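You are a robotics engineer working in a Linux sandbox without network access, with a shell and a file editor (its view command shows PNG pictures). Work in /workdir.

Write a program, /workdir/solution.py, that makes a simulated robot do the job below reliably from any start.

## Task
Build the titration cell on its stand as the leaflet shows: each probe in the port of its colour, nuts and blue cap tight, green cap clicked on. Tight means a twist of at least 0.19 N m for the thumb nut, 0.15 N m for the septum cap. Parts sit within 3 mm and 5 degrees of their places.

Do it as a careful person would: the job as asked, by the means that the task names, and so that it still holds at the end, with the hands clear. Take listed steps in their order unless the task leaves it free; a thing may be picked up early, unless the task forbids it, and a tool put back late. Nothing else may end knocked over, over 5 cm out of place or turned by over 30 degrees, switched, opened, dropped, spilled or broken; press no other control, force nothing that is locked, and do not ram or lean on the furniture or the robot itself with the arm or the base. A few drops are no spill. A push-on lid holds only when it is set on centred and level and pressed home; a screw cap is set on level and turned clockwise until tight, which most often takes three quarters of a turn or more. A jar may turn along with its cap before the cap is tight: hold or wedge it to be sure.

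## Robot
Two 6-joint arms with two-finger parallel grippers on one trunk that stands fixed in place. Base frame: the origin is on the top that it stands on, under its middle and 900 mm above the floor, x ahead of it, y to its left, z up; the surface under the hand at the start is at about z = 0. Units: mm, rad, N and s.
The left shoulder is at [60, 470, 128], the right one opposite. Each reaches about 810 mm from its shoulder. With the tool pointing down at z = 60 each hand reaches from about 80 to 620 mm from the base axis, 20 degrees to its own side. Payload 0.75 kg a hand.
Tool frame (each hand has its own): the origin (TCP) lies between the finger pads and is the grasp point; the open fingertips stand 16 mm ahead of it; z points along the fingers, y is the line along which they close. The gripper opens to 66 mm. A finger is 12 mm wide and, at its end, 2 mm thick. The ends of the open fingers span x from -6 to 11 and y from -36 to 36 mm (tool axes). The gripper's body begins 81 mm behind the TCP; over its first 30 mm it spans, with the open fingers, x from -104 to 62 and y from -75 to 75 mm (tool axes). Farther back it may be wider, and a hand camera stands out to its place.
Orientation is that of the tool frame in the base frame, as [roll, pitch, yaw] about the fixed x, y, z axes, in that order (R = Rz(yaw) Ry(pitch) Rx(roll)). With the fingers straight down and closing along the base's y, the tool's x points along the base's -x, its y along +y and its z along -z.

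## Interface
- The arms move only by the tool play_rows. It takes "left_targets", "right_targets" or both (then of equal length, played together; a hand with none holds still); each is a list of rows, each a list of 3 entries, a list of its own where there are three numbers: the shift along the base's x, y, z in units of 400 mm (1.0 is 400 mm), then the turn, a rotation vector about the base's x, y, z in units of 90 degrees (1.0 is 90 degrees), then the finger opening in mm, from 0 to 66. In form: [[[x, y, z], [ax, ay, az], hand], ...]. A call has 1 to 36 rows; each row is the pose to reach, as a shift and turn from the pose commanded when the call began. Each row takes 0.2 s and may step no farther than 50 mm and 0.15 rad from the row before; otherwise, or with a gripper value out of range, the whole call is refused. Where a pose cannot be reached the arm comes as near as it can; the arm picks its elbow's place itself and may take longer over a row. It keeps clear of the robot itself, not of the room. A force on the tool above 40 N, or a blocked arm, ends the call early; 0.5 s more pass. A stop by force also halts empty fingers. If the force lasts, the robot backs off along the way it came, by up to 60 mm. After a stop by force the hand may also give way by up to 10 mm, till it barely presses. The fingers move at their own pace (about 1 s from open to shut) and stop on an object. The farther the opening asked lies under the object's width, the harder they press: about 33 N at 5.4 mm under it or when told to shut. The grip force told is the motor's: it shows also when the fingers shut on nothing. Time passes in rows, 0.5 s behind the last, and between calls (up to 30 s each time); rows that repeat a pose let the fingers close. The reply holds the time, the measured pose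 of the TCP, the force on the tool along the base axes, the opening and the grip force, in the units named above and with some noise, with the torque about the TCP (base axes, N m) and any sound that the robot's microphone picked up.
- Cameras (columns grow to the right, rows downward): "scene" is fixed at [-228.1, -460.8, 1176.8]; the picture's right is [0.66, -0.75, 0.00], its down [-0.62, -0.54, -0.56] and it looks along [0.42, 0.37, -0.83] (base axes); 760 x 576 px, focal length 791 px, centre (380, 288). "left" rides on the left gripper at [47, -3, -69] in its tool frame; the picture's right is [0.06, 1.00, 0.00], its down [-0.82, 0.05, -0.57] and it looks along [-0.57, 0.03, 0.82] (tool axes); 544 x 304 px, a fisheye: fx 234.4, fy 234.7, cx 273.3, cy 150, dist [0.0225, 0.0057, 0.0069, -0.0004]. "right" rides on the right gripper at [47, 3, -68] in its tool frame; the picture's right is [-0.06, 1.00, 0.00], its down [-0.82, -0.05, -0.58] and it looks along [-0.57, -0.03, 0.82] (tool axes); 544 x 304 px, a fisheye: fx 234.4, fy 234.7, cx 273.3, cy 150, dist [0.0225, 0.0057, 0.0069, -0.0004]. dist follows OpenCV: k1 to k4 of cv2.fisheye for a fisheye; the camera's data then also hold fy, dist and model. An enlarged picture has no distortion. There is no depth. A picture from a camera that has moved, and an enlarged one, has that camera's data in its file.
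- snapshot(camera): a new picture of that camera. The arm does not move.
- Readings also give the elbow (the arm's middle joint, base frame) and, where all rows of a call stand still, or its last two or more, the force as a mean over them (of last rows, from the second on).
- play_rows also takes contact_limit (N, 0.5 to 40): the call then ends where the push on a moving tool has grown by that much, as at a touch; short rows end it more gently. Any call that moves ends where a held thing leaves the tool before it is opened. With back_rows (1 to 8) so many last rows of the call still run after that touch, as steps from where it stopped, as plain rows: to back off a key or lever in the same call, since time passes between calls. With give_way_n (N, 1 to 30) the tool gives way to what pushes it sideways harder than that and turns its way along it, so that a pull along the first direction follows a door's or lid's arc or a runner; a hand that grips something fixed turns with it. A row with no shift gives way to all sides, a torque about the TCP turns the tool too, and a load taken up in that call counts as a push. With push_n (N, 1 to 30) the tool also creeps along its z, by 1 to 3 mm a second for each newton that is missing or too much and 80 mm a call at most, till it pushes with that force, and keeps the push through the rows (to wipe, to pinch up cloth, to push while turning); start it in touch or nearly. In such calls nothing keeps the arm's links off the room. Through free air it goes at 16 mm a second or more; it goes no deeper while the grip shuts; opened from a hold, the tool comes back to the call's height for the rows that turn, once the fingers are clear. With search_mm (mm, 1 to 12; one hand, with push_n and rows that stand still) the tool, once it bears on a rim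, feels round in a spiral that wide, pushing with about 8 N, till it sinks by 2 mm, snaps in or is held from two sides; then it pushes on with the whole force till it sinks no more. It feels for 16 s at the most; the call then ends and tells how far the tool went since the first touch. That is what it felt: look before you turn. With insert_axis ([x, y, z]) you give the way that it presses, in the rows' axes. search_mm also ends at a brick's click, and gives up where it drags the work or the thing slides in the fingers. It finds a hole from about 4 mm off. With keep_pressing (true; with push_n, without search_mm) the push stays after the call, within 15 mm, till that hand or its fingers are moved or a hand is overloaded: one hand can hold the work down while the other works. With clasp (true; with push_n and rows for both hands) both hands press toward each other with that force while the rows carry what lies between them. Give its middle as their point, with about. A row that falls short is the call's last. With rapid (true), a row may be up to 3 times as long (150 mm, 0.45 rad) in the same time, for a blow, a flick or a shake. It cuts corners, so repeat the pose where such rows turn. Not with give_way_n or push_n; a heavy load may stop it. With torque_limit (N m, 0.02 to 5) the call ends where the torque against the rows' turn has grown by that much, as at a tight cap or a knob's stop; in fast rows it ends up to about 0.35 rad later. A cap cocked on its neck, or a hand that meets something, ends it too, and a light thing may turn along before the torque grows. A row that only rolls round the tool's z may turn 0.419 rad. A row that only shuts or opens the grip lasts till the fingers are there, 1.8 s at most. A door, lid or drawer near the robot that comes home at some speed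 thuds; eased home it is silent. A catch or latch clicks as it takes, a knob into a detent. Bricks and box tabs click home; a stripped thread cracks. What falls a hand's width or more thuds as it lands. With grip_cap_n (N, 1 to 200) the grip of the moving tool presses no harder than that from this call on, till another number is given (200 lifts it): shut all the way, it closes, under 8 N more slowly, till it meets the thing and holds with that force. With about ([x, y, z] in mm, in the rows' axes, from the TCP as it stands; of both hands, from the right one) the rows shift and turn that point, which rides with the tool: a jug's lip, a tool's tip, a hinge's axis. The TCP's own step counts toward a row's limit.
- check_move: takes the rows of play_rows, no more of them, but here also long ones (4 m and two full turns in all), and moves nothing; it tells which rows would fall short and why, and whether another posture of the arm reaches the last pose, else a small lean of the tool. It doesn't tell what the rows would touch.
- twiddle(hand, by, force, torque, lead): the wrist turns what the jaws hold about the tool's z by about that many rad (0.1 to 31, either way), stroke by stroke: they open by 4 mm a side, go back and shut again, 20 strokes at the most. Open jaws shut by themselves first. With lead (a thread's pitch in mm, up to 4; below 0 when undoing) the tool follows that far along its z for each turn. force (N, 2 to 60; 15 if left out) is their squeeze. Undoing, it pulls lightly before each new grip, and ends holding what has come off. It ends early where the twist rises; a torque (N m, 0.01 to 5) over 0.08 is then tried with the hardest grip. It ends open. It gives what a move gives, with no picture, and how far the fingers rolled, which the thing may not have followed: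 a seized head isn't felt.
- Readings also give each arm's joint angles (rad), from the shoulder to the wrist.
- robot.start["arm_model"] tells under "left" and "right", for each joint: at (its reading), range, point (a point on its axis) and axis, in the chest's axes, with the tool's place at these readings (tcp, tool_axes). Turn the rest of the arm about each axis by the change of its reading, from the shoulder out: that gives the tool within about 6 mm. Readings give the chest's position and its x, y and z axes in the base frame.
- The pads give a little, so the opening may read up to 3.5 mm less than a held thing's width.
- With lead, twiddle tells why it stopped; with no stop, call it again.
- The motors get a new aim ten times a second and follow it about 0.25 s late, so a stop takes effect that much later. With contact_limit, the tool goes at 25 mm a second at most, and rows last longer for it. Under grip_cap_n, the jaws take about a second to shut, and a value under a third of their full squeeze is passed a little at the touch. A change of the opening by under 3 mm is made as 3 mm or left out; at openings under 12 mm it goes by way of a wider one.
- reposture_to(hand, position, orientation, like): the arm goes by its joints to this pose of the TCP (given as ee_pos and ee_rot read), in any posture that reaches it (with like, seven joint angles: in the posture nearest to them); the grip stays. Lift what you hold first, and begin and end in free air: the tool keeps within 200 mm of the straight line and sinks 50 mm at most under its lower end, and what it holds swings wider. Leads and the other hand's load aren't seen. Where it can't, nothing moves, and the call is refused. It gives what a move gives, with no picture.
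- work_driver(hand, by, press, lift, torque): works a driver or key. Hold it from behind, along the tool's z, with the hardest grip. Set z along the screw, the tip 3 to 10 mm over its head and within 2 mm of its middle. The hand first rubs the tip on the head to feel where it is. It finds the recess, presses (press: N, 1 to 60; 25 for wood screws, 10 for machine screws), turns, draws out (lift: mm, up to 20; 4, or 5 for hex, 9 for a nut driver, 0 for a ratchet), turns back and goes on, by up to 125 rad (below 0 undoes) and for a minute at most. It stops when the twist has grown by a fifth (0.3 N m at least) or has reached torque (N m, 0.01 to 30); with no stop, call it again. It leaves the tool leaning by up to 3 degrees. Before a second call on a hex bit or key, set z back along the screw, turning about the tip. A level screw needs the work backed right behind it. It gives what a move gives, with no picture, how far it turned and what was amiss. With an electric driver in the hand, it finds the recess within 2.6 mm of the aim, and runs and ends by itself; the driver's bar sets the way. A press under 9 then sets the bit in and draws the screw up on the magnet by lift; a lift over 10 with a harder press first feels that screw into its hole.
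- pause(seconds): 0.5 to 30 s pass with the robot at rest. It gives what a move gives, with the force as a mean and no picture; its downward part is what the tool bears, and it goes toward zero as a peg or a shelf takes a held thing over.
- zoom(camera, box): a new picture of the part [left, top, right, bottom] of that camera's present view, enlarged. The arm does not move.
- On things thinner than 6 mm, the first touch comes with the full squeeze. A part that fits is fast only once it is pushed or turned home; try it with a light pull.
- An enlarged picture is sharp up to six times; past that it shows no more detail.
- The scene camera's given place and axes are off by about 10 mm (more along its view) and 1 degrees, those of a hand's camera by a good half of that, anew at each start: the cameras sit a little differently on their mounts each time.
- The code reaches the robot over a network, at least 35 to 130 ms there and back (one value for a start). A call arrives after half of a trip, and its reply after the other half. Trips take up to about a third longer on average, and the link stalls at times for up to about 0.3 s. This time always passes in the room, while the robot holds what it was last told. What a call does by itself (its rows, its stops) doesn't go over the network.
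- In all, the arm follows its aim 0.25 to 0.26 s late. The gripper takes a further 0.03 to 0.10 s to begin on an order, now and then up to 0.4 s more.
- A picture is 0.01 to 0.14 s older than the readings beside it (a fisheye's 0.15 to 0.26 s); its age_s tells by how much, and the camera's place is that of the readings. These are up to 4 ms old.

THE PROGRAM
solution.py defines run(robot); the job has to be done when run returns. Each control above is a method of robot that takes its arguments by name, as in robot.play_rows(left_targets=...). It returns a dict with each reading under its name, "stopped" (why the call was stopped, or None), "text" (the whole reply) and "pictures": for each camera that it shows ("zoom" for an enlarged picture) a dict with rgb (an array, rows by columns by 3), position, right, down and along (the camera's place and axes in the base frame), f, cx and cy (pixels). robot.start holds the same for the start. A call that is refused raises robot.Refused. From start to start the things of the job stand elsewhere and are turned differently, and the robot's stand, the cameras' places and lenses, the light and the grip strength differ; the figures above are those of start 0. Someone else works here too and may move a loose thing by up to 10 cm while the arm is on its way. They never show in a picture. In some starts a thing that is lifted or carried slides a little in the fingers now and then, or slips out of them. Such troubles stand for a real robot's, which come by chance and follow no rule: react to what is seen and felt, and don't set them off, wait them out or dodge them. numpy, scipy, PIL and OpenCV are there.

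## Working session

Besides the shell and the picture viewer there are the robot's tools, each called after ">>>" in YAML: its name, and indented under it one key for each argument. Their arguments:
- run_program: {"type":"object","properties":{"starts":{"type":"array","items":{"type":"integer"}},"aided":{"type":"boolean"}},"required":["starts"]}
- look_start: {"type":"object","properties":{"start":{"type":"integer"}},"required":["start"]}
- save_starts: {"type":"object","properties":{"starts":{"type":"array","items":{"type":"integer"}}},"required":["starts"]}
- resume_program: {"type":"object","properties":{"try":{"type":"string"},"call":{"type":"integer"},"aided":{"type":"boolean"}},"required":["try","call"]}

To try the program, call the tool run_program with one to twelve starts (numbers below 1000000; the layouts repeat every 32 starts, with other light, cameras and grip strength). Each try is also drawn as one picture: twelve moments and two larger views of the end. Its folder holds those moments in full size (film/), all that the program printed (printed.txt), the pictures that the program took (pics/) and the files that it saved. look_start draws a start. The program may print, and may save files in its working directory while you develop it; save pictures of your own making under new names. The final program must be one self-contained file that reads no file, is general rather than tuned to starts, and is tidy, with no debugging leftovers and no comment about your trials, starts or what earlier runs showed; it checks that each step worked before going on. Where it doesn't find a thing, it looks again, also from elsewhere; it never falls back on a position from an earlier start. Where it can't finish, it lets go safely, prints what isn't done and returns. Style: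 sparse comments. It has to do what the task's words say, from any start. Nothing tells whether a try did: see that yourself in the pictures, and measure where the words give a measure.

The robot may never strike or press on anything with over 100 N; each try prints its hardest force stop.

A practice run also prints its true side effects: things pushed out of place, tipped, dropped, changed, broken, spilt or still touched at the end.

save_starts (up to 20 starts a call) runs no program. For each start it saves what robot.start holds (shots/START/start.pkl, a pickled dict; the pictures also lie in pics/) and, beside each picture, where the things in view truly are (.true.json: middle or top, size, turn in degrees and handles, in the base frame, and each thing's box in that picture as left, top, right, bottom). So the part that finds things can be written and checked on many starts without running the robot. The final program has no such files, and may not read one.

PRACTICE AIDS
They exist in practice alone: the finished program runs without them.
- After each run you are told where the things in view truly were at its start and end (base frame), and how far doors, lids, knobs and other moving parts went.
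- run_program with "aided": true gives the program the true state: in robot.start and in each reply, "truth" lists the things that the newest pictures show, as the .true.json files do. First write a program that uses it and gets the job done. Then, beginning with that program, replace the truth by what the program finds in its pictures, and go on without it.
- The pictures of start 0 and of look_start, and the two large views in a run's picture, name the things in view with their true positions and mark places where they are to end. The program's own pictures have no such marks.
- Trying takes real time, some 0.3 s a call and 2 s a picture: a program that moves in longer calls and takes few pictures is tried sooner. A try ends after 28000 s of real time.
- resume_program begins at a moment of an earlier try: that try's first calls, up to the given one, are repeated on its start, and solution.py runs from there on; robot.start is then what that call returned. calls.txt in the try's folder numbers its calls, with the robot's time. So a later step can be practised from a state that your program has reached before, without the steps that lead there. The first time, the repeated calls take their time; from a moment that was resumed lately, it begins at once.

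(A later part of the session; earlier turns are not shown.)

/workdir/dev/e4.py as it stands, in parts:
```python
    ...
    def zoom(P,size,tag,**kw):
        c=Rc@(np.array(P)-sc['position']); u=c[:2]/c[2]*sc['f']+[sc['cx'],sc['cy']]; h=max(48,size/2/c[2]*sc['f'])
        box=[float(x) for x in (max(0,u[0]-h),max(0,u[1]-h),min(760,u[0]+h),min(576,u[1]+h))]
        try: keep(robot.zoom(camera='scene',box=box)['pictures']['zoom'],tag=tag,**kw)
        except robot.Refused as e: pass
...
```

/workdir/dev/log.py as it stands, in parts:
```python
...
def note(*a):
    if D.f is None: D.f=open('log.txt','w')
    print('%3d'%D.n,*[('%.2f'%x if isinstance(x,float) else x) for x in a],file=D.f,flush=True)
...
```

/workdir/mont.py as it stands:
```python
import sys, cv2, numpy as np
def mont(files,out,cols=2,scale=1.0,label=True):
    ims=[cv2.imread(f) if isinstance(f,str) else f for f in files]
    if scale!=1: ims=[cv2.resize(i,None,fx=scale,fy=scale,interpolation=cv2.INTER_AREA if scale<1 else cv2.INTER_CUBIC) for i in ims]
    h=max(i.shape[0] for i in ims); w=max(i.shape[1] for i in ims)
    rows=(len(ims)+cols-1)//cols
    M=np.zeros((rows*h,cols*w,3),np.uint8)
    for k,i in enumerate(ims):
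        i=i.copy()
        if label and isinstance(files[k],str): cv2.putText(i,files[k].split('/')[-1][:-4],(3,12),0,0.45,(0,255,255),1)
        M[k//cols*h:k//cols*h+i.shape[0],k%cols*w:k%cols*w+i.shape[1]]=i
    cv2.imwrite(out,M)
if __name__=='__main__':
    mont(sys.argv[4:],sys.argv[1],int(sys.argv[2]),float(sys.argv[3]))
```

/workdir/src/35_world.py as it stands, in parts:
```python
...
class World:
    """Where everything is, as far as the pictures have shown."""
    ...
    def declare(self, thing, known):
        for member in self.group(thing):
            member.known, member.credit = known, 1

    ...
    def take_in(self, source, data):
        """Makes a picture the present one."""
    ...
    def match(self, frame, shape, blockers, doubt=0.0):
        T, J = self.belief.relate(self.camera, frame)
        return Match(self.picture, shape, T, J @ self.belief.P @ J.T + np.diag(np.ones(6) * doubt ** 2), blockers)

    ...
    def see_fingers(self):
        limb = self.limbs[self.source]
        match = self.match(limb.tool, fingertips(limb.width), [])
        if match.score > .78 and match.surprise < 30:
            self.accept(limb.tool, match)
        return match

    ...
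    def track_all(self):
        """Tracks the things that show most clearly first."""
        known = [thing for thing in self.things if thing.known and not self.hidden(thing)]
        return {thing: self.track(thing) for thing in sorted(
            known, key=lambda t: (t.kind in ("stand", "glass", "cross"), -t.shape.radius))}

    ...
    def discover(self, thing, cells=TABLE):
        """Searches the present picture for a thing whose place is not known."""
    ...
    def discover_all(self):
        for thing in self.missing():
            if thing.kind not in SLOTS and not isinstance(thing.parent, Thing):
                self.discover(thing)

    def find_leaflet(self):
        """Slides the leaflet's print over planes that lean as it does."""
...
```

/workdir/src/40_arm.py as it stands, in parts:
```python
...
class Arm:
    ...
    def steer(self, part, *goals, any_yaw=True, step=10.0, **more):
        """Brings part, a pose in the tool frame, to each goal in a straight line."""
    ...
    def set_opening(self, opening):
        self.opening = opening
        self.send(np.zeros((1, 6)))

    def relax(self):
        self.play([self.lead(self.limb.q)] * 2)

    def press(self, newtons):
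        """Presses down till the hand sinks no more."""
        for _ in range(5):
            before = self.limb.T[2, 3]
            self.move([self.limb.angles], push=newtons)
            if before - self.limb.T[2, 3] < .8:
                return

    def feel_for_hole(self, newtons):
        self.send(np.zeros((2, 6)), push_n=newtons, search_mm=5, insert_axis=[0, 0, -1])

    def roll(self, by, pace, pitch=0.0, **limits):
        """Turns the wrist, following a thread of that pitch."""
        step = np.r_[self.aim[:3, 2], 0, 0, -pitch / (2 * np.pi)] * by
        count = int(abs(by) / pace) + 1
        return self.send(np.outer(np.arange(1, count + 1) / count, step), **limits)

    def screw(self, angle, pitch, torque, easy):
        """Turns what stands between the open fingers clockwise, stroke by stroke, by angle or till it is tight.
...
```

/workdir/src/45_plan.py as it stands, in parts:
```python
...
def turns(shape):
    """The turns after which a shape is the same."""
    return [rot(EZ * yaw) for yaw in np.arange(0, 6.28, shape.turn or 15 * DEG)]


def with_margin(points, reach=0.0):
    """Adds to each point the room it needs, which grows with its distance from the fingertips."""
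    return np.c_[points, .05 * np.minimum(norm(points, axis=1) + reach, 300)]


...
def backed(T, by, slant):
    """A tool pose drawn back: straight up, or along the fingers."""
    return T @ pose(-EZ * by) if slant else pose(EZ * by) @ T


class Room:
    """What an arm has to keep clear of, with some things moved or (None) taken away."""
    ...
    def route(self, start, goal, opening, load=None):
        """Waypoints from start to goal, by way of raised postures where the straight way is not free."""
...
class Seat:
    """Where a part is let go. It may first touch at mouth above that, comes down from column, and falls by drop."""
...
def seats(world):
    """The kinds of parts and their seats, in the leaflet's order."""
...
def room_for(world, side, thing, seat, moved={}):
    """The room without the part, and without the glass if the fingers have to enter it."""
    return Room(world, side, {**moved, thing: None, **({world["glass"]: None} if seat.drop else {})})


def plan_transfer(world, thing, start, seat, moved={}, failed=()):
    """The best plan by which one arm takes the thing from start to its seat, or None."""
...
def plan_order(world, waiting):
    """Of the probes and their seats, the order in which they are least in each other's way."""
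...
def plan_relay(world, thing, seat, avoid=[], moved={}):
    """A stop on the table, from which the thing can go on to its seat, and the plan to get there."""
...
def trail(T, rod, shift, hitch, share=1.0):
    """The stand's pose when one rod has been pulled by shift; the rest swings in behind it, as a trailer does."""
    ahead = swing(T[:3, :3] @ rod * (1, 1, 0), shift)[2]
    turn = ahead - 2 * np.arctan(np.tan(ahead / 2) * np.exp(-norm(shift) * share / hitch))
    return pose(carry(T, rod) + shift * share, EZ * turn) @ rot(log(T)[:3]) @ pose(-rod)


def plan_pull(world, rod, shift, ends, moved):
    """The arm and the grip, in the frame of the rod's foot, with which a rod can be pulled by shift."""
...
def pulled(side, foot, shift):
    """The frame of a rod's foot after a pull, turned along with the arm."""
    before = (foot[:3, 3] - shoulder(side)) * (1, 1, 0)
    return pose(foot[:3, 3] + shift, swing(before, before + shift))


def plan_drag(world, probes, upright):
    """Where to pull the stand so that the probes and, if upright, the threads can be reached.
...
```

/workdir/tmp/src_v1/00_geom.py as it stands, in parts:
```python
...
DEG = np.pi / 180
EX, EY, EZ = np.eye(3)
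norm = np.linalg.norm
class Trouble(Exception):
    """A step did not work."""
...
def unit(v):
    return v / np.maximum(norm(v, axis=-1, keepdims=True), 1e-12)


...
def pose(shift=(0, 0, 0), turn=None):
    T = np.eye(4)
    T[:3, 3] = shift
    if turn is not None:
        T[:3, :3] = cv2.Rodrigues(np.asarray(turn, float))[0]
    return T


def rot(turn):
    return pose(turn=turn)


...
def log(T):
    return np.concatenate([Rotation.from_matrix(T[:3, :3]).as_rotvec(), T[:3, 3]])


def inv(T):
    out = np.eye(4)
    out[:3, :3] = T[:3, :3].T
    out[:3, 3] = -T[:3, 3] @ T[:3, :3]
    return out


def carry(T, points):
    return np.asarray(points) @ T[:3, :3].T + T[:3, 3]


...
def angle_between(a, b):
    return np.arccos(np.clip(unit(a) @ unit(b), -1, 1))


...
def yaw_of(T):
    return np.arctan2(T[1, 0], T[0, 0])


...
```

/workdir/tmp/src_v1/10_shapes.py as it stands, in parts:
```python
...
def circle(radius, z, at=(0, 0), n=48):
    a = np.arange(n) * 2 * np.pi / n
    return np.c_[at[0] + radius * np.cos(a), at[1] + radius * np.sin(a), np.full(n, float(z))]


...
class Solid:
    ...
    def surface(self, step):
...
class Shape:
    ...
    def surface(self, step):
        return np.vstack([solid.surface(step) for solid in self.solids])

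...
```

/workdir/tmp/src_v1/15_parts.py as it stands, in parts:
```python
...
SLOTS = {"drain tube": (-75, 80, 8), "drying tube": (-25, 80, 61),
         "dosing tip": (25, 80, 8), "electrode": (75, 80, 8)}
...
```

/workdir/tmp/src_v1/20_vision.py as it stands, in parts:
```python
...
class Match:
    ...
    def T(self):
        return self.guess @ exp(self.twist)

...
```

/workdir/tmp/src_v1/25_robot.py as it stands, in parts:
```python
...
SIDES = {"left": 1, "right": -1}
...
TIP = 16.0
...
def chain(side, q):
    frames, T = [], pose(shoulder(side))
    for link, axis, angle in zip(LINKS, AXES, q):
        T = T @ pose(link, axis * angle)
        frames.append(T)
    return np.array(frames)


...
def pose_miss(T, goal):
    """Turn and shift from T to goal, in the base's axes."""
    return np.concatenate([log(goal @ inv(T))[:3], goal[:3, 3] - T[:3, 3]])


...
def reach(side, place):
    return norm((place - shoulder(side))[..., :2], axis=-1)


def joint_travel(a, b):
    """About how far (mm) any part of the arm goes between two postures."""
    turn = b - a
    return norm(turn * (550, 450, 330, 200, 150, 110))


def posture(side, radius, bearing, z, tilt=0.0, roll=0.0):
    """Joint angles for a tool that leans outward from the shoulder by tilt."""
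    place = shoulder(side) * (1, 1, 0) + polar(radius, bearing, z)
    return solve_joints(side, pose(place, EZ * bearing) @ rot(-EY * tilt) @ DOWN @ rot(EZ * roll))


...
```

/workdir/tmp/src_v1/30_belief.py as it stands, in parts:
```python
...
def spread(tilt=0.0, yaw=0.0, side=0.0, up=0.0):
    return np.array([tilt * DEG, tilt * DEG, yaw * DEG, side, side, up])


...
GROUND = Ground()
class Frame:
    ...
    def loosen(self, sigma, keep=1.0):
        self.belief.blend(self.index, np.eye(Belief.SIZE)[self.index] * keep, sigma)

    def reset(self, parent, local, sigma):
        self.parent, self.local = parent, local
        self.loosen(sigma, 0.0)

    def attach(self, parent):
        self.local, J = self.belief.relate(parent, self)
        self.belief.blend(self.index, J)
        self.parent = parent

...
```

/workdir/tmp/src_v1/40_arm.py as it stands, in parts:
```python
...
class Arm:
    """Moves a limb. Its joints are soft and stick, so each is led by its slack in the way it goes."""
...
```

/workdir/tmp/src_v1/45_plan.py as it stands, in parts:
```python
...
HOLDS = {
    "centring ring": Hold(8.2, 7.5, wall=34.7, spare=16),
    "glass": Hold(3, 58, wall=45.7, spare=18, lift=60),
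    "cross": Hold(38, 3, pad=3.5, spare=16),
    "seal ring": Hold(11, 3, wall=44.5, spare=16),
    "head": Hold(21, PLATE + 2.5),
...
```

```bash
cd /workdir; cat src/50_job.py src/90_run.py dev/log.py dev/build.py dev/p1.py dev/lg.sh
```

```text
# ---------------------------------------------------------------- looking

WIDE = [100, 0, 444, 150]
TILES = [[x, y, x + 380, y + 288] for x, y in ((90, 30), (330, 130), (60, 200), (290, 288))]
# Views of the table from a hand: radius, bearing, height, tilt and roll.
OUTLOOKS = [(280, 10, 315, 0, 40), (450, -5, 340, 30, 0), (320, -35, 315, 0, -70),
            (450, -40, 340, 30, 0), (450, -72, 340, 25, 0), (300, -70, 315, 0, 70)]


def outlook(side, radius, bearing, z, tilt=0, roll=0):
    return posture(side, radius, bearing * DEG * SIDES[side], z, tilt * DEG, roll * DEG * SIDES[side])


def box_of(thing, T=None, grow=0.0):
    corners = thing.shape.corners
    return carry(thing.T if T is None else T, list(product(*zip(corners.min(0) - grow, corners.max(0) + grow))))


class Lookout:
    """Takes pictures and moves the arms through free air."""

    def __init__(self, robot):
        self.robot, self.world = robot, World()
        self.arms = {side: Arm(robot, limb) for side, limb in self.world.limbs.items()}
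        self.lenses = robot.start["pictures"]

    def look(self, source, box=None):
        """Takes a picture and returns the known things that it shows in their places."""
        world = self.world
        if box is None:
            world.take_in(source, self.robot.snapshot(camera=source)["pictures"][source])
        else:
            world.take_in(source, self.robot.zoom(camera=source, box=box)["pictures"]["zoom"])
        if source in self.arms and not self.arms[source].held:
            world.see_fingers()
        return {thing for thing, match in world.track_all().items() if match.seen}

    def look_at(self, source, points):
        lens, scene = self.lenses[source], source == "scene"
        points = carry(inv((self.world.scene if scene else self.world.limbs[source].mount).T), points)
        angle = np.arccos(unit(points)[:, 2:])
        uv = unit(points[:, :2]) * (np.tan(angle) if scene else angle) * lens["f"] + (lens["cx"], lens["cy"])
        bounds = np.array([(0, 0), (760, 576)] if scene else [(80, 0), (464, 220)])
        half = np.clip(np.ptp(uv, axis=0) / 2 + 8, 50, np.ptp(bounds, axis=0) / 2)
        middle = np.clip((uv.min(0) + uv.max(0)) / 2, bounds[0] + half, bounds[1] - half)
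        return self.look(source, [int(v) for v in (*(middle - half), *(middle + half))])

    def travel(self, arm, goal, opening=None):
        """Goes to a posture, once the other arm is out of the way."""
        for other in self.arms.values():
            if other is not arm:
                self.park(other)
        self.go(arm, goal, opening or arm.opening)

    def go(self, arm, goal, opening):
        room, load = Room(self.world, arm.side, {arm.held: None}), None
        if arm.held:
            load = with_margin(carry(arm.held.local, arm.held.shape.surface(8)))
        way = room.route(arm.limb.angles, goal, max(opening, arm.limb.width), load)
        arm.opening = opening
        arm.go(*way)

    def park(self, arm):
        goal = outlook(arm.side, 240, 60, 315)
        if joint_travel(arm.limb.angles, goal) > 100:
            self.go(arm, goal, arm.opening)

    def survey(self):
        """Finds all things and, from seeing them with each hand, the errors of the arms."""
        world = self.world
        for side, arm in self.arms.items():
            arm.shift(EZ * (315 - arm.limb.T[2, 3]), step=30)
            arm.go(outlook(side, 280, -20, 315), outlook(side, 240, 60, 315))
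        for box in [None] + TILES:
            self.look("scene", box)
            if box is None:
                world.find_leaflet()
            world.discover_all()
        for side, arm in self.arms.items():
            for view in OUTLOOKS:
                arm.go(outlook(side, *view))
                self.look(side, WIDE)
                world.discover_all()
            arm.go(outlook(side, 240, 60, 315))
        self.look("scene")
        world.leaflet_score -= .1
        world.find_leaflet()
        world.discover_all()

    def views(self, place):
        """Takes one picture after another, first of the surroundings of a place and then of all."""
        around = place + circle(150, 0, n=8)
        yield self.look_at("scene", around)
        for side in sorted(SIDES, key=lambda side: reach(side, place)):
            for view in sorted(OUTLOOKS, key=lambda view: norm(chain(side, outlook(side, *view))[-1, :3, 3] - place)):
                self.travel(self.arms[side], outlook(side, *view))
                yield self.look(side, WIDE)
            self.park(self.arms[side])
            for box in TILES:
                yield self.look("scene", box)

    def find(self, thing):
        """Searches for a thing that is not where it was."""
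        thing.known = False
        if self.world.source in self.arms and self.world.discover(thing):
            return
        for _ in self.views(thing.middle):
            if self.world.discover(thing):
                return
        raise Trouble(f"the {thing.kind} cannot be found")


# ---------------------------------------------------------------- handling parts

class Job(Lookout):
    def sight(self, arm, thing, *more):
        """Looks at a loose thing with the hand's camera; it may have been moved meanwhile."""
        tips = carry(arm.limb.tool.T, [(0, y * (arm.limb.width / 2 + 14), z) for y in (-1, 1) for z in (TIP, -10)])
        points = np.vstack([box_of(thing, grow=8), tips, *more])
        if thing not in self.look_at(arm.side, points):
            thing.loosen(spread(4, 5 * (thing.shape.turn > 0), 5, 2))
            if thing not in self.look_at(arm.side, np.vstack([points, box_of(thing, grow=25)])):
                self.find(thing)
                raise Trouble(f"the {thing.kind} was not where it had been")

    def settle(self, arm, part, goal, within, any_yaw=True):
        """Steers part, a pose in the tool frame, till it is sideways within so many mm of the goal."""
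        for _ in range(4):
            arm.steer(part, goal, any_yaw=any_yaw)
            miss = pose_miss(arm.limb.tool.T @ part, goal)
            if norm(miss[3:5]) < within and abs(miss[5]) < 1.6:
                return

    def pick(self, arm, thing, grip, hold):
        def above():
            stance = Room(self.world, arm.side, {thing: None}).stance([thing.T @ grip], hold.opening, hold.lift)
            if not stance:
                raise Trouble(f"there is no room to take the {thing.kind}")
            return stance.above

        self.travel(arm, above(), hold.opening)
        self.sight(arm, thing)
        above()
        part, any_yaw = inv(grip), False
        arm.steer(part, pose(EZ * (min(thing.shape.height - hold.tips, 24) + 9)) @ thing.T, any_yaw=any_yaw, step=14)
        self.sight(arm, thing)
        self.settle(arm, part, thing.T, 1.0, any_yaw)
        arm.set_opening(0)
        if not hold.width - 5 < arm.limb.width < hold.width + 2.5:
            arm.set_opening(hold.opening)
            arm.shift(EZ * hold.lift, step=20)
            thing.loosen(spread(4, 10 * (thing.shape.turn > 0), 5, 2))
            raise Trouble(f"the fingers missed the {thing.kind}")
        thing.attach(arm.limb.tool)
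        thing.loosen(spread(2.5, 2, 1, 1) if hold.wall else spread(1, 2 * (thing.shape.turn > 0), .8, .5))
        arm.held = thing
        arm.shift(EZ * hold.lift, step=14)

    def watch(self, arm, seat):
        """Measures where the held part sits in the fingers and where its seat is."""
        thing = arm.held
        thing.loosen(spread(.3, .2, .2, .2))
        points = np.vstack([box_of(thing, grow=6), box_of(thing, seat.T, 22)])
        seen = self.look_at(arm.side, points)
        if thing not in seen:
            thing.loosen(spread(5, 5 * (thing.shape.turn > 0), 3, 3))
            seen = self.look_at(arm.side, points)
        return seen

    def place(self, arm, seat):
        thing, world = arm.held, self.world
        hold, any_yaw = seat.hold or HOLDS[thing.kind], not thing.shape.turn
        options = [seat.local @ turn for turn in turns(thing.shape)]
        stance = room_for(world, arm.side, thing, seat).stance(
            [seat.parent.T @ local @ inv(thing.local) for local in options], hold.width + 8, seat.column)
        if not stance:
            raise Trouble(f"there is no room to set the {thing.kind} down")
        local = options[stance.index]

        def goal(height):
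            return pose(EZ * height) @ seat.parent.T @ local

        def height():
            return thing.T[2, 3] - goal(0)[2, 3]

        self.travel(arm, stance.above)
        self.watch(arm, seat)
        if seat.column > seat.mouth + 50:
            arm.steer(thing.local, goal(seat.column - 5), goal(seat.mouth + 28), any_yaw=any_yaw, step=16)
            self.watch(arm, seat)
        arm.steer(thing.local, goal(seat.mouth + 9), any_yaw=any_yaw)
        if seat.mouth:
            self.watch(arm, seat)
            self.look_at("scene", np.vstack([box_of(thing, grow=25), box_of(thing, seat.T, 25)]))
            self.settle(arm, thing.local, goal(seat.mouth + 3.5), .6, any_yaw)
            arm.steer(thing.local, goal(max(seat.mouth - 7, -1)), any_yaw=any_yaw, step=4, touch=True)
            note("entered", height())
        arm.steer(thing.local, goal(-1), any_yaw=any_yaw, step=6, touch=True, push=seat.push)
        note("seated", height())
        arm.relax()
        if seat.torque:
            self.screw(arm, seat)
        self.release(arm, seat.parent, hold)
        arm.shift(EZ * seat.column, step=16)
        thing.loosen(spread(1.5, 2 * (thing.shape.turn > 0), 1.5, 1.5))
        seen = self.look_at(arm.side, box_of(thing, grow=30))
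        self.look_at("scene", box_of(thing, grow=30))
        note("ended", thing in seen, log(inv(local) @ thing.local) * (57, 57, 57, 1, 1, 1))

    def release(self, arm, parent, hold):
        arm.held.attach(parent)
        arm.held = None
        arm.set_opening(hold.width + 8)

    def screw(self, arm, seat):
        for _ in range(4):
            arm.call("twiddle", hand=arm.side, by=31.0, force=15, torque=seat.torque * 1.4, lead=seat.thread)
            note("twiddled", arm.held.T[2, 3], arm.reply["text"], arm.reply.keys())
            arm.rebase()
            if "twist" in arm.reply["text"].lower():
                break

    def transfer(self, thing, seat, plan):
        arm = self.arms[plan.side]
        self.pick(arm, thing, plan.grip, seat.hold or HOLDS[thing.kind])
        self.place(arm, seat)

    def fit(self, kind, seat):
        world = self.world
        for attempt in range(4):
            try:
                loose = [t for t in world.things if t.kind == kind and not t.fitted]
                thing = min(loose, key=lambda t: (not t.known, norm(t.middle - seat.T[:3, 3])))
                if not thing.known:
                    self.find(thing)
                plan = plan_transfer(world, thing, thing.T, seat)
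                if not plan:
                    self.transfer(thing, *plan_relay(world, thing, seat))
                    continue
                self.transfer(thing, seat, plan)
                thing.fitted = True
                return
            except Trouble as trouble:
                note("trouble", trouble)
                if any(arm.held for arm in self.arms.values()):
                    raise
        raise Trouble(f"the {kind} could not be fitted")

    def build(self):
        self.survey()
        self.todo = seats(self.world)
        self.work()

    def work(self):
        while self.todo:
            kind, seat = self.todo[0]
            if kind in SLOTS:
                kind = plan_order(self.world, {self.world[k]: s for k, s in self.todo if k in SLOTS})[0].kind
                seat = dict(self.todo)[kind]
            self.fit(kind, seat)
            self.todo.remove((kind, seat))
        for arm in self.arms.values():
            self.park(arm)
def run(robot):
    try:
        Job(robot).build()
    except Trouble as trouble:
        print("Not done:", trouble)
# ---- development logging
import os, pickle, time, re, traceback
np.set_printoptions(suppress=True, precision=2, linewidth=200)
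NAMES={'cell stirrer stand':'stand','centring ring':'centring ring','glass titration cell':'glass','stirring cross':'cross','seal ring':'seal ring','cell head':'head','rubber septum':'septum','drying tube':'drying tube','platinum electrode':'electrode','dosing tip':'dosing tip','drain tube':'drain tube','thumb nut':'nut','septum cap':'blue cap','vent cap':'green cap','probe holder':'rack'}
class D: n=0; truth=[]; f=None; job=None; stop_after=None; resume=None; pic=0; rgb=None; ms=[]; t0=time.time(); calls=[]; focus=None; brief=[]
def note(*a):
    if D.f is None: D.f=open('log.txt','w')
    print('%3d'%D.n,*[('%.2f'%x if isinstance(x,float) else x) for x in a],file=D.f,flush=True)
def tru(th):
    c=[u for u in D.truth if NAMES[u['name']]==th.kind]
    if not c: return ''
    u=min(c,key=lambda u:norm(np.array(u['centre'])-th.middle))
    return 'true %s tilt%d z%s est-true %s'%(np.array(u['centre']),u['tilt'],u['foot_top_z'],(th.middle-u['centre']).round(1))
class Proxy:
    def __init__(s,r): s.r=r; s.start=r.start; s.Refused=r.Refused; D.truth=r.start.get('truth',[])
    def __getattr__(s,name):
        def f(**k):
            D.n+=1; rep=getattr(s.r,name)(**k)
            if rep.get('truth'):
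                new=rep['truth']; names={u['name'] for u in new}; D.truth=new+[u for u in D.truth if u['name'] not in names]
            if name in('zoom','snapshot'):
                D.rgb=next(iter(rep['pictures'].values()))['rgb']; D.box=k.get('box')
            else:
                side=k.get('hand') or ('left' if 'left_targets' in k else 'right'); rows=k.get(side+'_targets',[])
                extra=[l for l in rep['text'].split('\n') if not re.match(r'(t|left_.*|right_.*|chest.*|stopped):|\w+ joints allow',l)]
                note('   .',name[:4],side[0],len(rows),'t%.0f'%rep['t'],'p',np.array(rep[side+'_ee_pos']),'F',np.array(rep[side+'_ft_force']),'w',rep[side+'_width'],rep[side+'_grasp_force'],rep['stopped'] or '',' | '.join(extra)[:400])
            D.calls.append((name,k,{a:b for a,b in rep.items() if a!='pictures'}))
            return rep
        return f
def wrap_(cls,name,before=None,after=None):
    old=getattr(cls,name)
    def new(self,*a,**k):
        if before: before(self,*a,**k)
        r=old(self,*a,**k)
        if after: after(self,r,*a,**k)
        return r
    setattr(cls,name,new)
def _tracked(W,ms):
    img=np.ascontiguousarray(D.rgb[...,::-1])
    for m in list(ms.values())+D.ms:
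        if m.count<12 or not hasattr(m,'fits') or len(m.fits)!=len(m.points): continue
        for u,f in zip(m.picture.project(m.T,m.points,m.normals)[0],m.fits):
            if (abs(u)<5000).all(): cv2.circle(img,tuple(int(x) for x in np.round(u*16)),10,(0,255,0) if f>.5 else (255,0,255),-1,cv2.LINE_AA,4)
    os.makedirs('ov',exist_ok=True); cv2.putText(img,str(D.n),(3,14),0,.5,(0,0,255),2); cv2.imwrite('ov/%03d.jpg'%D.n,img)
    note('   #',W.source[0],'f%d'%W.picture.f,*['fing%d/%d'%(m.score*100,m.surprise) for m in D.ms],*['%s%d/%d%s'%(t.kind[:4],m.score*100,m.surprise,'' if m.seen else '!(%d)'%(m.shown*100)) for t,m in ms.items() if m.count>=12]); D.ms=[]
    th=D.focus
    if th is not None and th.known:
        s=tru(th)
        if isinstance(th.parent,Frame) and not isinstance(th.parent,Thing) and D.grip is not None: s+=' inhand %s'%(log(D.grip@th.local)*[57,57,57,1,1,1]).round(1)
        note('     ',th.kind,s, '| stand',tru(W['stand'])[-18:])
wrap_(World,'track_all',after=_tracked)
wrap_(World,'see_fingers',after=lambda W,m:D.ms.append(m))
wrap_(World,'discover',after=lambda W,r,th,*a,**k: r and note('found',th.kind,th.middle,tru(th)))
def _pick(J,arm,th,grip,hold): D.focus,D.grip=th,grip; note('PICK',th.kind,arm.side,'tilt %d'%(angle_between(grip[:3,2],-EZ)/DEG),th.middle,'cpu %.0f'%time.process_time())
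wrap_(Job,'pick',before=_pick)
wrap_(Job,'place',before=lambda J,arm,seat:note('PLACE',arm.held.kind,seat.T[:3,3]))
def _fit(J,kind,seat):
    if D.stop_after is not None and len(J.todo)<=D.stop_after: raise Trouble('dev stop')
    note('STEP',kind,'real %.0f'%(time.time()-D.t0))
    keep=J.robot,J.lenses,J.world.picture; J.robot=J.world.picture=None; J.lenses={k:{a:v[a] for a in('f','cx','cy')} for k,v in J.lenses.items()}
    for a in J.arms.values(): a.robot=None
    for t in J.world.things: t.shape=None
    import sys,io
    class P(pickle.Pickler):
        def persistent_id(s,o):
            if o is GROUND: return 'GROUND'
            if isinstance(o,type) and globals().get(o.__name__) is o: return o.__name__
    with open('ck_%03d.pkl'%D.n,'wb') as f: P(f).dump(J)
    for t in J.world.things: t.shape=SHAPES[t.kind]
    J.robot,J.lenses,J.world.picture=keep
    for a in J.arms.values(): a.robot=J.robot
wrap_(Job,'fit',before=_fit)
_oldfit=Job.fit
def _skipfit(J,kind,seat):
    try: _oldfit(J,kind,seat)
    except Trouble as t:
        note('SKIPPED',kind,t)
        if not getattr(D,'skip',0) or any(a.held for a in J.arms.values()) or 'dev stop' in str(t): raise
Job.fit=_skipfit
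def load_job(path,robot):
    class U(pickle.Unpickler):
        def persistent_load(s,i): return globals()[i]
    J=U(open(path,'rb')).load(); J.robot=robot; J.world.source=None
    for a in J.arms.values(): a.robot=robot
    for t in J.world.things: t.shape=SHAPES[t.kind]
    new=seats(J.world); J.todo=[next(n for n in new if n[0]==k and norm(n[1].local[:2,3]-s.local[:2,3])<1) for k,s in J.todo]
    return J
_run=run
def run(robot):
    robot=Proxy(robot)
    try:
        if D.resume:
            D.n=int(D.resume[-7:-4]); J=load_job(D.resume,robot)
            try: J.work()
            except Trouble as t: print('Not done:',t)
        else: _run(robot)
    except Exception: note(traceback.format_exc()); print(traceback.format_exc()[-600:])
    print('calls',D.n,'cpu %.0f real %.0f'%(time.process_time(),time.time()-D.t0),*D.brief)
    pickle.dump(D.calls,open('calls.pkl','wb'))
"""usage: build.py [extra dev files or python statements...]   (none: the clean program)"""
import sys,glob
parts=[open(f).read().strip('\n') for f in sorted(glob.glob('/workdir/src/[0-9]*.py'))]+[open('/workdir/dev/'+f).read() if f.endswith('.py') else f for f in sys.argv[1:]]
open('/workdir/solution.py','w').write('\n\n\n'.join(parts)+'\n')
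from lib import *
WS=pickle.load(open('worlds.pkl','rb'))
def make(s):
    W=World(); W.leaflet=WS[s]['leaflet']
    for kind,T in WS[s]['things']:
        t=next(t for t in W.things if t.kind==kind and not t.known); t.reset(GROUND,T,0.); t.known=True
    for h,l in W.limbs.items(): l.read(posture(h,260,60*DEG*SIDES[h],315))
    return W
def dry(W,routes=False,ims=[]):
    txt=[]; done=set()
    def do(th,seat,plan):
        if routes:
            side,grip=plan.side,plan.grip; hold=seat.hold or HOLDS[th.kind]; R=Room(W,side); R2=Room(W,side,{th:None})
            hi=R2.stance([th.T@grip],hold.opening,hold.lift)[2]
            to=room_for(W,side,th,seat).stance([seat.T@t@grip for t in turns(th.shape)],hold.width+8,seat.column)[2]
            try:
                a=R.route(posture(side,260,60*DEG*SIDES[side],315),hi,hold.opening)
                b=R2.route(hi,to,hold.width,with_margin(carry(inv(grip),th.shape.surface(8))))
            except Trouble: txt[-1]+='/NOWAY'
        th.reset(seat.parent,seat.local,0.)
    S=seats(W); stand=W['stand']
    try: d=plan_drag(W)
    except Trouble: d=None; txt.append('NODRAG')
    if d:
        rod,shift,ways=d; avoid=[(stand.shape,T) for w in ways for T in w[::2]+w[-1:]]; txt.append('DRAG%s'%shift[:2])
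        ims.append(top_view(W,.3,avoid))
        for th in W.things:
            if th.known and th.kind in HOLDS and th.kind not in SLOTS and min(sh.solids[0].distance(carry(inv(T),th.shape.corners)).min() for sh,T in avoid[1:])<12:
                try: stop,plan=plan_relay(W,th,None,avoid,{stand:ways[0][-1]}); txt.append('[%s:%s%d'%(th.kind[:4],plan.side[0],plan.tilt)); do(th,stop,plan)
                except Trouble: txt.append('[%s!!!'%th.kind)
        stand.reset(GROUND,ways[0][-1],0.); ims.append(top_view(W,.3))
    while S:
        kind,seat=S[0]
        if kind in SLOTS:
            kind=plan_order(W,{W[k]:s for k,s in S if k in SLOTS})[0].kind; seat=dict(S)[kind]
        S.remove((kind,seat))
        c=[t for t in W.things if t.kind==kind and t.known and t not in done]
        if not c: continue
        th=c[0]; done.add(th)
        plan=plan_transfer(W,th,th.T,seat)
        if not plan and kind not in SLOTS:
            try: r=plan_relay(W,th,seat); txt.append('(%s%d'%(r[1].side[0],r[1].tilt)); do(th,*r); plan=plan_transfer(W,th,th.T,seat)
            except Trouble: pass
        if plan: txt.append('%s:%s%d'%(kind[:4],plan.side[0],plan.tilt)); do(th,seat,plan)
        else: txt.append(kind[:4].upper()+'!!!'); th.reset(seat.parent,seat.local,0.)
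    return ' '.join(txt)
if __name__=='__main__':
    ims=[]
    for s in (list(map(int,sys.argv[1:])) or range(20)):
        t0=time.time(); W=make(s); print(s,[round(norm((W['stand'].T[:3,3]-shoulder(h))[:2])) for h in SIDES],dry(W,True,ims),'%.1fs'%(time.time()-t0),flush=True)
    if ims: mont(ims,'../tmp/a.png',4)
#!/bin/bash
# usage: lg.sh RUN FROM TO [width]
awk -v a=$2 -v b=$3 '$1+0>=a && $1+0<=b && $1 ~ /^[0-9]+$/' /workdir/runs/$1/log.txt | sed -e 's/left joints allow.*//; s/right joints allow.*//; s/  */ /g; s/\[ /[/g; s/ \]/]/g' | cut -c1-${4:-210}
```

```bash
cd /workdir; cat > src/50_job.py <<'EOF'
# ---------------------------------------------------------------- looking

Sight = namedtuple("Sight", "seen missed")
WIDE = [100, 0, 444, 150]
TILES = [[x, y, x + 380, y + 288] for x, y in ((90, 30), (330, 130), (60, 200), (290, 288))]
# Views of the table from a hand: radius, bearing, height, tilt and roll.
OUTLOOKS = [(280, 10, 315, 0, 40), (450, -5, 340, 30, 0), (320, -35, 315, 0, -70),
            (450, -40, 340, 30, 0), (450, -72, 340, 25, 0), (300, -70, 315, 0, 70)]
PARKED = 240, 60, 315


def outlook(side, radius, bearing, z, tilt=0, roll=0):
    return posture(side, radius, bearing * DEG * SIDES[side], z, tilt * DEG, roll * DEG * SIDES[side])


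def box_of(thing, T=None, grow=0.0):
    corners = thing.shape.corners
    return carry(thing.T if T is None else T, list(product(*zip(corners.min(0) - grow, corners.max(0) + grow))))


def cells_around(place):
    return np.array([(place[0] + x, place[1] + y, 0) for x in (-45, 45) for y in (-45, 45)])


class Lookout:
    """Takes pictures and moves the arms through free air."""

    def __init__(self, robot):
        self.robot, self.world = robot, World()
        self.arms = {side: Arm(robot, limb) for side, limb in self.world.limbs.items()}
        self.lenses = robot.start["pictures"]

    def look(self, source, box=None):
        """Takes a picture and tells which known things it shows, or fails to show, in their places."""
        world = self.world
        if box is None:
            world.take_in(source, self.robot.snapshot(camera=source)["pictures"][source])
        else:
            world.take_in(source, self.robot.zoom(camera=source, box=box)["pictures"]["zoom"])
        if source in self.arms and not self.arms[source].held:
            world.see_fingers()
        matches = world.track_all().items()
        return Sight({thing for thing, match in matches if match.seen},
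                     {thing for thing, match in matches if match.missed})

    def look_at(self, source, *points):
        lens, scene = self.lenses[source], source == "scene"
        points = carry(inv((self.world.scene if scene else self.world.limbs[source].mount).T), np.vstack(points))
        angle = np.arccos(unit(points)[:, 2:])
        uv = unit(points[:, :2]) * (np.tan(angle) if scene else angle) * lens["f"] + (lens["cx"], lens["cy"])
        bounds = np.array([(0, 0), (760, 576)] if scene else [(80, 0), (464, 220)])
        half = np.clip(np.ptp(uv, axis=0) / 2 + 8, 50, np.ptp(bounds, axis=0) / 2)
        middle = np.clip((uv.min(0) + uv.max(0)) / 2, bounds[0] + half, bounds[1] - half)
        return self.look(source, [int(v) for v in (*(middle - half), *(middle + half))])

    def travel(self, arm, goal, opening=None):
        """Goes to a posture, once the other arm is out of the way."""
        for other in self.arms.values():
            if other is not arm:
                self.park(other)
        self.go(arm, goal, opening or arm.opening)

    def go(self, arm, goal, opening):
        arm.withdraw()
        room, load = Room(self.world, arm.side, {arm.held: None}), None
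        if arm.held:
            load = with_margin(carry(arm.held.local, arm.held.shape.surface(8)))
        way = room.route(arm.limb.angles, goal, max(opening, arm.limb.width), load)
        arm.opening = opening
        arm.go(*way)

    def park(self, arm):
        goal = outlook(arm.side, *PARKED)
        if joint_travel(arm.limb.angles, goal) > 100:
            self.go(arm, goal, arm.opening)

    def survey(self):
        """Finds all things and, from seeing them with each hand, the errors of the arms."""
        world = self.world
        for side, arm in self.arms.items():
            arm.shift(EZ * (315 - arm.limb.T[2, 3]), step=30)
            arm.go(outlook(side, 280, -20, 315), outlook(side, *PARKED))
        for box in [None] + TILES:
            self.look("scene", box)
            if box is None:
                world.find_leaflet()
            world.discover_all()
        for side, arm in self.arms.items():
            for view in OUTLOOKS:
                arm.go(outlook(side, *view))
                self.look(side, WIDE)
                world.discover_all()
            arm.go(outlook(side, *PARKED))
        self.look("scene")
        world.leaflet_score -= .1
        world.find_leaflet()
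        world.discover_all()

    def check_table(self):
        """Notices things that someone has moved."""
        for thing in self.look("scene").missed:
            if thing.parent is GROUND and thing not in self.look_at("scene", box_of(thing, grow=110)).seen:
                self.world.discover(thing, cells_around(thing.middle))

    def views(self, place):
        """Takes one picture after another, first of the surroundings of a place and then of all."""
        yield self.look_at("scene", place + circle(170, 0, n=8))
        for side in sorted(SIDES, key=lambda side: reach(side, place)):
            for view in sorted(OUTLOOKS, key=lambda view: norm(chain(side, outlook(side, *view))[-1, :3, 3] - place)):
                self.travel(self.arms[side], outlook(side, *view))
                yield self.look(side, WIDE)
            self.park(self.arms[side])
            for box in TILES:
                yield self.look("scene", box)

    def find(self, thing):
        """Searches for a thing that is not where it was."""
        self.world.declare(thing, False)
        for _ in self.views(thing.middle):
            if self.world.discover(thing):
                return
        raise Trouble(f"the {thing.kind} cannot be found")

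    def sight(self, arm, thing):
        """Looks at a thing with the hand's camera; it may have been moved meanwhile."""
        tips = carry(arm.limb.tool.T, [(0, y * (arm.limb.width / 2 + 14), z) for y in (-1, 1) for z in (TIP, -10)])
        for grow in (8, 25, 40):
            if thing in self.look_at(arm.side, box_of(thing, grow=grow), tips).seen:
                return
            thing.base.unsettle()
        self.find(thing.base)
        raise Trouble(f"the {thing.kind} was not where it had been")

    def locate_stand(self, arm):
        """Measures anew where the stand is, with the scene camera and a hand's."""
        stand = self.world["stand"]
        marker = self.world.marker(stand)
        for _ in range(3):
            sights = [self.look_at(source, box_of(stand, grow=30)) for source in ("scene", arm.side)]
            if any(marker in sight.seen for sight in sights):
                return
            stand.unsettle()
        self.find(stand)


# ---------------------------------------------------------------- handling parts

class Hands(Lookout):
    def settle(self, arm, part, goal, within, any_yaw=True):
        """Steers part, a pose in the tool frame, till it is sideways within so many mm of the goal."""
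        for _ in range(4):
            arm.steer(part, goal, any_yaw=any_yaw)
            miss = pose_miss(arm.limb.tool.T @ part, goal)
            if norm(miss[3:5]) < within and abs(miss[5]) < 1.6:
                return

    def approach(self, arm, thing, grip, hold, column):
        """Brings the open fingers round a thing."""
        def above():
            stance = Room(self.world, arm.side, {thing: None}).stance([thing.T @ grip], hold.opening, column)
            if not stance:
                raise Trouble(f"there is no room to take the {thing.kind}")
            return stance.above

        self.travel(arm, above(), hold.opening)
        self.sight(arm, thing)
        above()
        arm.exit = EZ, (thing.T @ grip)[:3, 3] + EZ * column
        hover = min(thing.shape.height - hold.tips, 24) + 9
        arm.steer(inv(grip), pose(EZ * hover) @ thing.T, any_yaw=False, step=14)
        self.sight(arm, thing)
        self.settle(arm, inv(grip), thing.T, 1.0, any_yaw=False)

    def pick(self, arm, thing, grip, hold):
        self.approach(arm, thing, grip, hold, hold.lift)
        if not arm.pinch(hold):
            thing.unsettle()
            raise Trouble(f"the fingers missed the {thing.kind}")
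        thing.attach(arm.limb.tool)
        thing.loosen(spread(2.5, 2, 1, 1) if hold.wall else spread(1, 2 * (thing.shape.turn > 0), .8, .5))
        arm.held, arm.held_width = thing, arm.limb.width
        arm.withdraw()

    def watch(self, arm, seat, source):
        """Measures where the held part sits in the fingers and where its seat is."""
        thing, base = arm.held, seat.parent.base
        thing.loosen(spread(.3, .2, .2, .2))
        for grow in (0, 12, 24):
            grow += 20 * (source == "scene")
            sight = self.look_at(source, box_of(thing, grow=grow + 6), box_of(thing, seat.T, grow + 22))
            astray = base and self.world.marker(base) in sight.missed
            if not astray and (source == "scene" or thing not in sight.missed):
                return
            (base if astray else thing).unsettle()
        if astray:
            self.find(base)
            raise Trouble(f"the {base.kind} was not where it had been")

    def place(self, arm, seat):
        """Sets the held part into its seat and lets go of it."""
        thing = arm.held
        hold, any_yaw = seat.hold or HOLDS[thing.kind], not thing.shape.turn
        options = [seat.local @ turn for turn in turns(thing.shape)]
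        stance = room_for(self.world, arm.side, thing, seat).stance(
            [seat.parent.T @ local @ inv(thing.local) for local in options], hold.width + 8, seat.column)
        if not stance:
            raise Trouble(f"there is no room to set the {thing.kind} down")
        local = options[stance.index]

        def goal(height):
            return pose(EZ * height) @ seat.parent.T @ local

        def height():
            return thing.T[2, 3] - goal(0)[2, 3]

        def lower(*heights, **more):
            arm.steer(thing.local, *map(goal, heights), any_yaw=any_yaw, **more)

        def entered():
            note("entered", height())
            return height() < seat.mouth - min(seat.mouth, 7) / 2

        self.travel(arm, stance.above)
        arm.exit = EZ, arm.limb.tool.T[:3, 3]
        self.watch(arm, seat, arm.side)
        if seat.column > seat.mouth + 50:
            lower(seat.column - 5, seat.mouth + 28, step=16)
            self.watch(arm, seat, arm.side)
        for attempt in range(3):
            lower(seat.mouth + 9)
            self.watch(arm, seat, "scene")
            self.watch(arm, seat, arm.side)
            self.settle(arm, thing.local, goal(seat.mouth + 3.5), .6, any_yaw)
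            lower(max(seat.mouth - 7, -1), step=4, touch=True)
            if not seat.mouth or entered():
                break
            arm.press(seat.push)
            if entered():
                break
            if attempt:
                arm.feel_for_hole(8)
                if entered():
                    break
            arm.shift(EZ * 10)
            thing.loosen(spread(2, 1 - any_yaw, 1, 1))
            seat.parent.base.loosen(spread(0, .5, 1, 0))
        else:
            raise Trouble(f"the {thing.kind} does not go in")
        if height() > 6:
            arm.shift(-EZ * (height() - 2), step=5, touch=True, contact_limit=20)
        if seat.push:
            arm.press(seat.push)
        note("seated", height())
        if height() > 4:
            raise Trouble(f"the {thing.kind} does not go home")
        arm.relax()
        self.let_go(arm, seat, hold)

    def let_go(self, arm, seat, hold):
        thing, arm.held = arm.held, None
        thing.attach(seat.parent)
        arm.set_opening(hold.width + 8)
        if seat.parent is GROUND:
            thing.loosen(spread(1, 2 * (thing.shape.turn > 0), 1, 1))
        else:
            local = seat.local @ rot(EZ * yaw_of(inv(seat.local) @ thing.local)) @ pose(-EZ * seat.drop)
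            thing.reset(seat.parent, local, spread(.7, thing.shape.turn > 0, .5 + seat.drop / 10, 1))

    def check(self, arm, thing, seat):
        """Looks whether a part has stayed in its seat."""
        arm.withdraw()
        for _ in range(2):
            sights = [self.look_at(source, box_of(thing, grow=30)) for source in (arm.side, "scene")]
            off = log(inv(seat.local) @ thing.local) + np.r_[0, 0, 0, EZ * seat.drop]
            note("ended", [(thing in s.seen, thing in s.missed) for s in sights], off * (57, 57, 57, 1, 1, 1))
            if any(thing in sight.seen for sight in sights) or thing.kind in ("glass", "cross"):
                break
            thing.loosen(spread(2, 0, 2, 2))

    def transfer(self, thing, seat, plan):
        """Takes a thing to a seat; if that fails, it is put back."""
        arm, hold = self.arms[plan.side], seat.hold or HOLDS[thing.kind]
        mouth = RACK_TOP - SLOTS[thing.kind][2] if thing.kind in SLOTS else 0
        origin = Seat(thing.parent, thing.local, mouth, hold.lift, push=4, hold=hold)
        try:
            self.pick(arm, thing, plan.grip, hold)
            self.check_table()
            self.place(arm, seat)
        except Dropped:
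            arm.held = None
            thing.attach(GROUND)
            self.world.declare(thing, False)
            raise
        except Trouble as trouble:
            note("trouble", trouble)
            if arm.held:
                self.place(arm, origin)
            raise

    def turn(self, thing, thread, turns, easy=0.0):
        """Screws a nut or cap down by so many turns or till it is tight. Returns how far, and whether it is."""
        hold = HOLDS[thing.kind]
        plan = plan_turn(self.world, thing)
        arm = self.arms[plan.side]
        if arm.exit is None or norm(pose_miss(arm.limb.tool.T, thing.T @ plan.grip)[3:]) > 2.5 \
                or angle_between(arm.limb.tool.T[:3, 2], -thing.T[:3, 2]) > 2 * DEG:
            self.approach(arm, thing, plan.grip, hold, 40)
        went, tight = arm.screw(hold, thread, turns * 2 * np.pi, easy * 2 * np.pi)
        went /= 2 * np.pi
        note("turned", went, tight)
        thing.local = thing.local @ pose(-EZ * thread.pitch * went)
        thing.loosen(spread(0, 0, 0, .5))
        thing.base.loosen(spread(0, 3, 2, 0))
        arm.withdraw()
        self.locate_stand(arm)
        return went, tight

    def pull(self, drag):
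        """Draws the stand over the table by one of its rods."""
        stand = self.world["stand"]
        plan = plan_pull(self.world, drag.rod, drag.shift, drag.swept[:2], {})
        if not plan:
            raise Trouble("there is no room to pull the stand")
        arm = self.arms[plan.side]

        def foot():
            return pose(carry(stand.T, drag.rod))

        stance = Room(self.world, arm.side).stance([foot() @ plan.grip], ROD.opening, ROD.lift, True)
        self.travel(arm, stance.above, ROD.opening)
        before = foot()
        self.locate_stand(arm)
        if norm(foot() - before) > 12:
            raise Trouble("the stand was not where it had been")
        arm.exit = -arm.limb.tool.T[:3, 2], arm.limb.tool.T[:3, 3]
        arm.steer(np.eye(4), backed(foot() @ plan.grip, 25, True), any_yaw=False)
        self.look_at(arm.side, box_of(stand))
        self.settle(arm, np.eye(4), foot() @ plan.grip, 1.5, any_yaw=False)
        if not arm.pinch(ROD):
            raise Trouble("the fingers missed the rod")
        start = arm.limb.tool.T[:3, 3]
        try:
            arm.steer(np.eye(4), pulled(arm.side, foot(), drag.shift) @ plan.grip, any_yaw=False, step=6, touch=True)
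        finally:
            shift = (arm.limb.tool.T[:3, 3] - start) * (1, 1, 0)
            stand.reset(GROUND, trail(stand.T, drag.rod, shift, 200), spread(.15, 12, 14, .2))
            arm.relax()
            arm.set_opening(ROD.opening)
            arm.exit = -arm.limb.tool.T[:3, 2], backed(arm.limb.tool.T, ROD.lift, True)[:3, 3]
        arm.withdraw()
        self.locate_stand(arm)


# ---------------------------------------------------------------- the job

class Job(Hands):
    def persist(self, step, tries=5):
        """Repeats a step till it tells that it is done."""
        reason = "it takes too many moves"
        for _ in range(tries):
            try:
                if step():
                    return
            except (Trouble, self.robot.Refused) as trouble:
                note("trouble", trouble)
                reason = trouble
                if any(arm.held for arm in self.arms.values()):
                    break
        raise Trouble(reason)

    def arrange(self, upright):
        """Brings the stand to where the arms can work on it."""
        world, stand = self.world, self.world["stand"]

        def step():
            for thing in (stand, world["rack"]):
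                if not thing.known:
                    self.find(thing)
            drag = plan_drag(world, [world[kind] for kind in SLOTS], upright)
            if not drag:
                return True
            note("DRAG", drag.rod, drag.shift, [t.kind for t in drag.blocking], stand.T[:3, 3], yaw_of(stand.T) / DEG)
            for thing in drag.blocking:
                avoid = [(stand.shape, T) for T in drag.swept]
                self.transfer(thing, *plan_relay(world, thing, None, avoid, {stand: drag.swept[0]}))
            self.pull(drag)

        self.persist(step, 7)

    def fit(self, kind, seat):
        world, failed = self.world, []

        def step():
            thing = min((t for t in world.things if t.kind == kind and not t.fitted),
                        key=lambda t: (not t.known, norm(t.middle - seat.T[:3, 3])))
            for needed in (seat.parent.base, thing.base):
                if not needed.known:
                    self.find(needed)
            plan = plan_transfer(world, thing, thing.T, seat, failed=failed)
            if not plan and kind in SLOTS:
                raise Trouble(f"no arm can bring the {kind} to its port")
            if not plan:
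                return self.transfer(thing, *plan_relay(world, thing, seat))
            failed.append(plan)
            self.transfer(thing, seat, plan)
            thing.fitted = True
            if seat.thread:
                self.fasten(thing, seat.thread)
            else:
                self.check(self.arms[plan.side], thing, seat)
            return True

        self.persist(step, 6)

    def fasten(self, thing, thread):
        """Nuts are run down short of the head first and then tightened in turn, so that it stays level."""
        mates = [t for t in self.world.things if t.kind == thing.kind]
        easy = max(thread.turns - 1.2, 0)
        if not all(mate.fitted for mate in mates):
            return self.turn(thing, thread, thread.turns - .6, easy)
        self.turn(thing, thread, thread.turns + 1.5, easy)
        for mate in [mate for mate in mates if mate is not thing] + [thing] * (len(mates) > 1):
            self.turn(mate, thread, 2)

    def build(self):
        self.survey()
        self.arrange(upright=True)
        self.todo = seats(self.world)
        self.work()

    def work(self):
        while self.todo:
            kind, seat = self.todo[0]
            if kind in SLOTS:
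                waiting = {self.world[k]: s for k, s in self.todo if k in SLOTS}
                if len(waiting) == len(SLOTS):
                    self.arrange(upright=False)
                kind = plan_order(self.world, waiting)[0].kind
                seat = dict(self.todo)[kind]
            self.fit(kind, seat)
            self.todo.remove((kind, seat))
        for arm in self.arms.values():
            self.park(arm)
EOF
cat dev/sub.py; cat dev/lib.py
```

```text
def sub(f,a,b):
    f='/workdir/'+f; s=open(f).read(); assert s.count(a)==1,(f,a[:60],s.count(a)); open(f,'w').write(s.replace(a,b))
import glob,pickle,sys,json,time,os
sys.path.insert(0,'/workdir')
from mont import mont
for _f in sorted(glob.glob('/workdir/src/[0-8]*.py')): exec(compile(open(_f).read(),_f,'exec'))
np.set_printoptions(suppress=True, precision=2, linewidth=170)
NAMES={'cell stirrer stand':'stand','centring ring':'centring ring','glass titration cell':'glass','stirring cross':'cross','seal ring':'seal ring','cell head':'head','rubber septum':'septum','drying tube':'drying tube','platinum electrode':'electrode','dosing tip':'dosing tip','drain tube':'drain tube','thumb nut':'nut','septum cap':'blue cap','vent cap':'green cap','probe holder':'rack'}
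def true_pose(t):
    T=pose([*t['centre'][:2],t['centre'][2]-t['size'][2]/2 if t['tilt'] else t['foot_top_z'][0]],EZ*t['yaw']*DEG)
    if t['name']=='cell head': T=T@pose([0,-11.5,0])
    return T
def dec(rec):
    d=dict(rec); d['rgb']=cv2.imdecode(rec['png'],1)[...,::-1].copy(); return d
def overlay(rgb,ms,k=1,crop=None,size=360):
    img=np.ascontiguousarray(rgb[...,::-1]); o=np.zeros(2)
    if crop is not None:
        uv=crop.picture.project(crop.T,crop.points,crop.normals)[0]; c=(uv.min(0)+uv.max(0))/2; h=np.ptp(uv,axis=0).max()*.62+4
        k=size/2/h; o=c-h
        img=cv2.warpAffine(img,np.array([[k,0,-k*o[0]],[0,k,-k*o[1]]]),(size,size),flags=cv2.INTER_CUBIC)
    elif k!=1: img=cv2.warpAffine(img,np.array([[k,0,0],[0,k,0.]]),(int(img.shape[1]*k),int(img.shape[0]*k)),flags=cv2.INTER_CUBIC)
    for m in ms:
        if m.count<12 or not hasattr(m,'fits') or len(m.fits)!=len(m.points): continue
        uv=m.picture.project(m.T,m.points,m.normals)[0]
        for u,f in zip((uv-o)*k,m.fits):
            if (abs(u)<5000).all(): cv2.circle(img,tuple(int(x) for x in np.round(u*16)),12,(0,255,0) if f>.5 else (255,0,255),-1,cv2.LINE_AA,4)
    return img
def myq(h,q): return np.array(q)[[0,1,3,4,5,6]]*SIGNS[h]
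def rec_q(r):
    T=np.eye(4); T[:3,:3]=r['R']; T[:3,3]=r['p']; return follow(r['hand'],myq(r['hand'],r['q']),T)
def wire(img,W,shape,T,col=(0,255,255),k=1):
    back=inv(W.camera.T)@T
    for s in shape.solids:
        P=carry(back,s.corners)
        if P[:,2].min()<5: continue
        h=cv2.convexHull((W.picture.pixel(P)*k*16).clip(-1e6,1e6).astype(np.int32)); cv2.polylines(img,[h],True,col,1,cv2.LINE_AA,4)
    return img
def draw_world(W,rgb,ms=(),k=1):
    img=overlay(rgb,ms,k)
    for sh,T in W.fixtures(): wire(img,W,sh,T,k=k)
    for l in W.limbs.values():
        if l.side==W.source: continue
        for sh,T in l.bodies()+[(finger_shapes(round(l.width)),l.tool.T)]: wire(img,W,sh,T,(255,200,0),k=k)
    return img
def errors(W,truth):
    out={}
    for t in W.things:
        c=[true_pose(u) for u in truth if NAMES[u['name']]==t.kind]
        if not c: continue
        if not t.known: out.setdefault(t.kind,[]).append(None); continue
        T=min(c,key=lambda T:norm(T[:3,3]-t.T[:3,3])); y=0
        if t.shape.turn: y=((yaw_of(t.T)-yaw_of(T)+t.shape.turn/2)%t.shape.turn-t.shape.turn/2)/DEG
        out.setdefault(t.kind,[]).append(np.r_[t.T[:3,3]-T[:3,3],y])
    return out
def top_view(W,k=.33,extra=()):
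    img=np.full((int(1000*k),int(1500*k),3),235,np.uint8)
    px=lambda P:np.c_[(750-P[:,1])*k,(900-P[:,0])*k]
    for sh,T in W.fixtures()+[(t.shape,t.T) for t in sorted(W.things,key=lambda t:-t.shape.radius) if t.known]+list(extra):
        for s in (sh.solids[:1] if sh is MAST else sh.solids):
            c=(120,120,120) if s.colour is None else tuple(float(v) for v in np.clip(130+unit(s.colour)[::-1]*130,0,255))
            cv2.polylines(img,[cv2.convexHull((px(carry(T,s.corners))*16).astype(np.int32))],True,c,1,cv2.LINE_AA,4)
    for h in SIDES:
        for r in (480,600): cv2.circle(img,tuple(int(v) for v in px(shoulder(h)[None])[0]),int(r*k),(200,170,170),1,cv2.LINE_AA)
    return img
```

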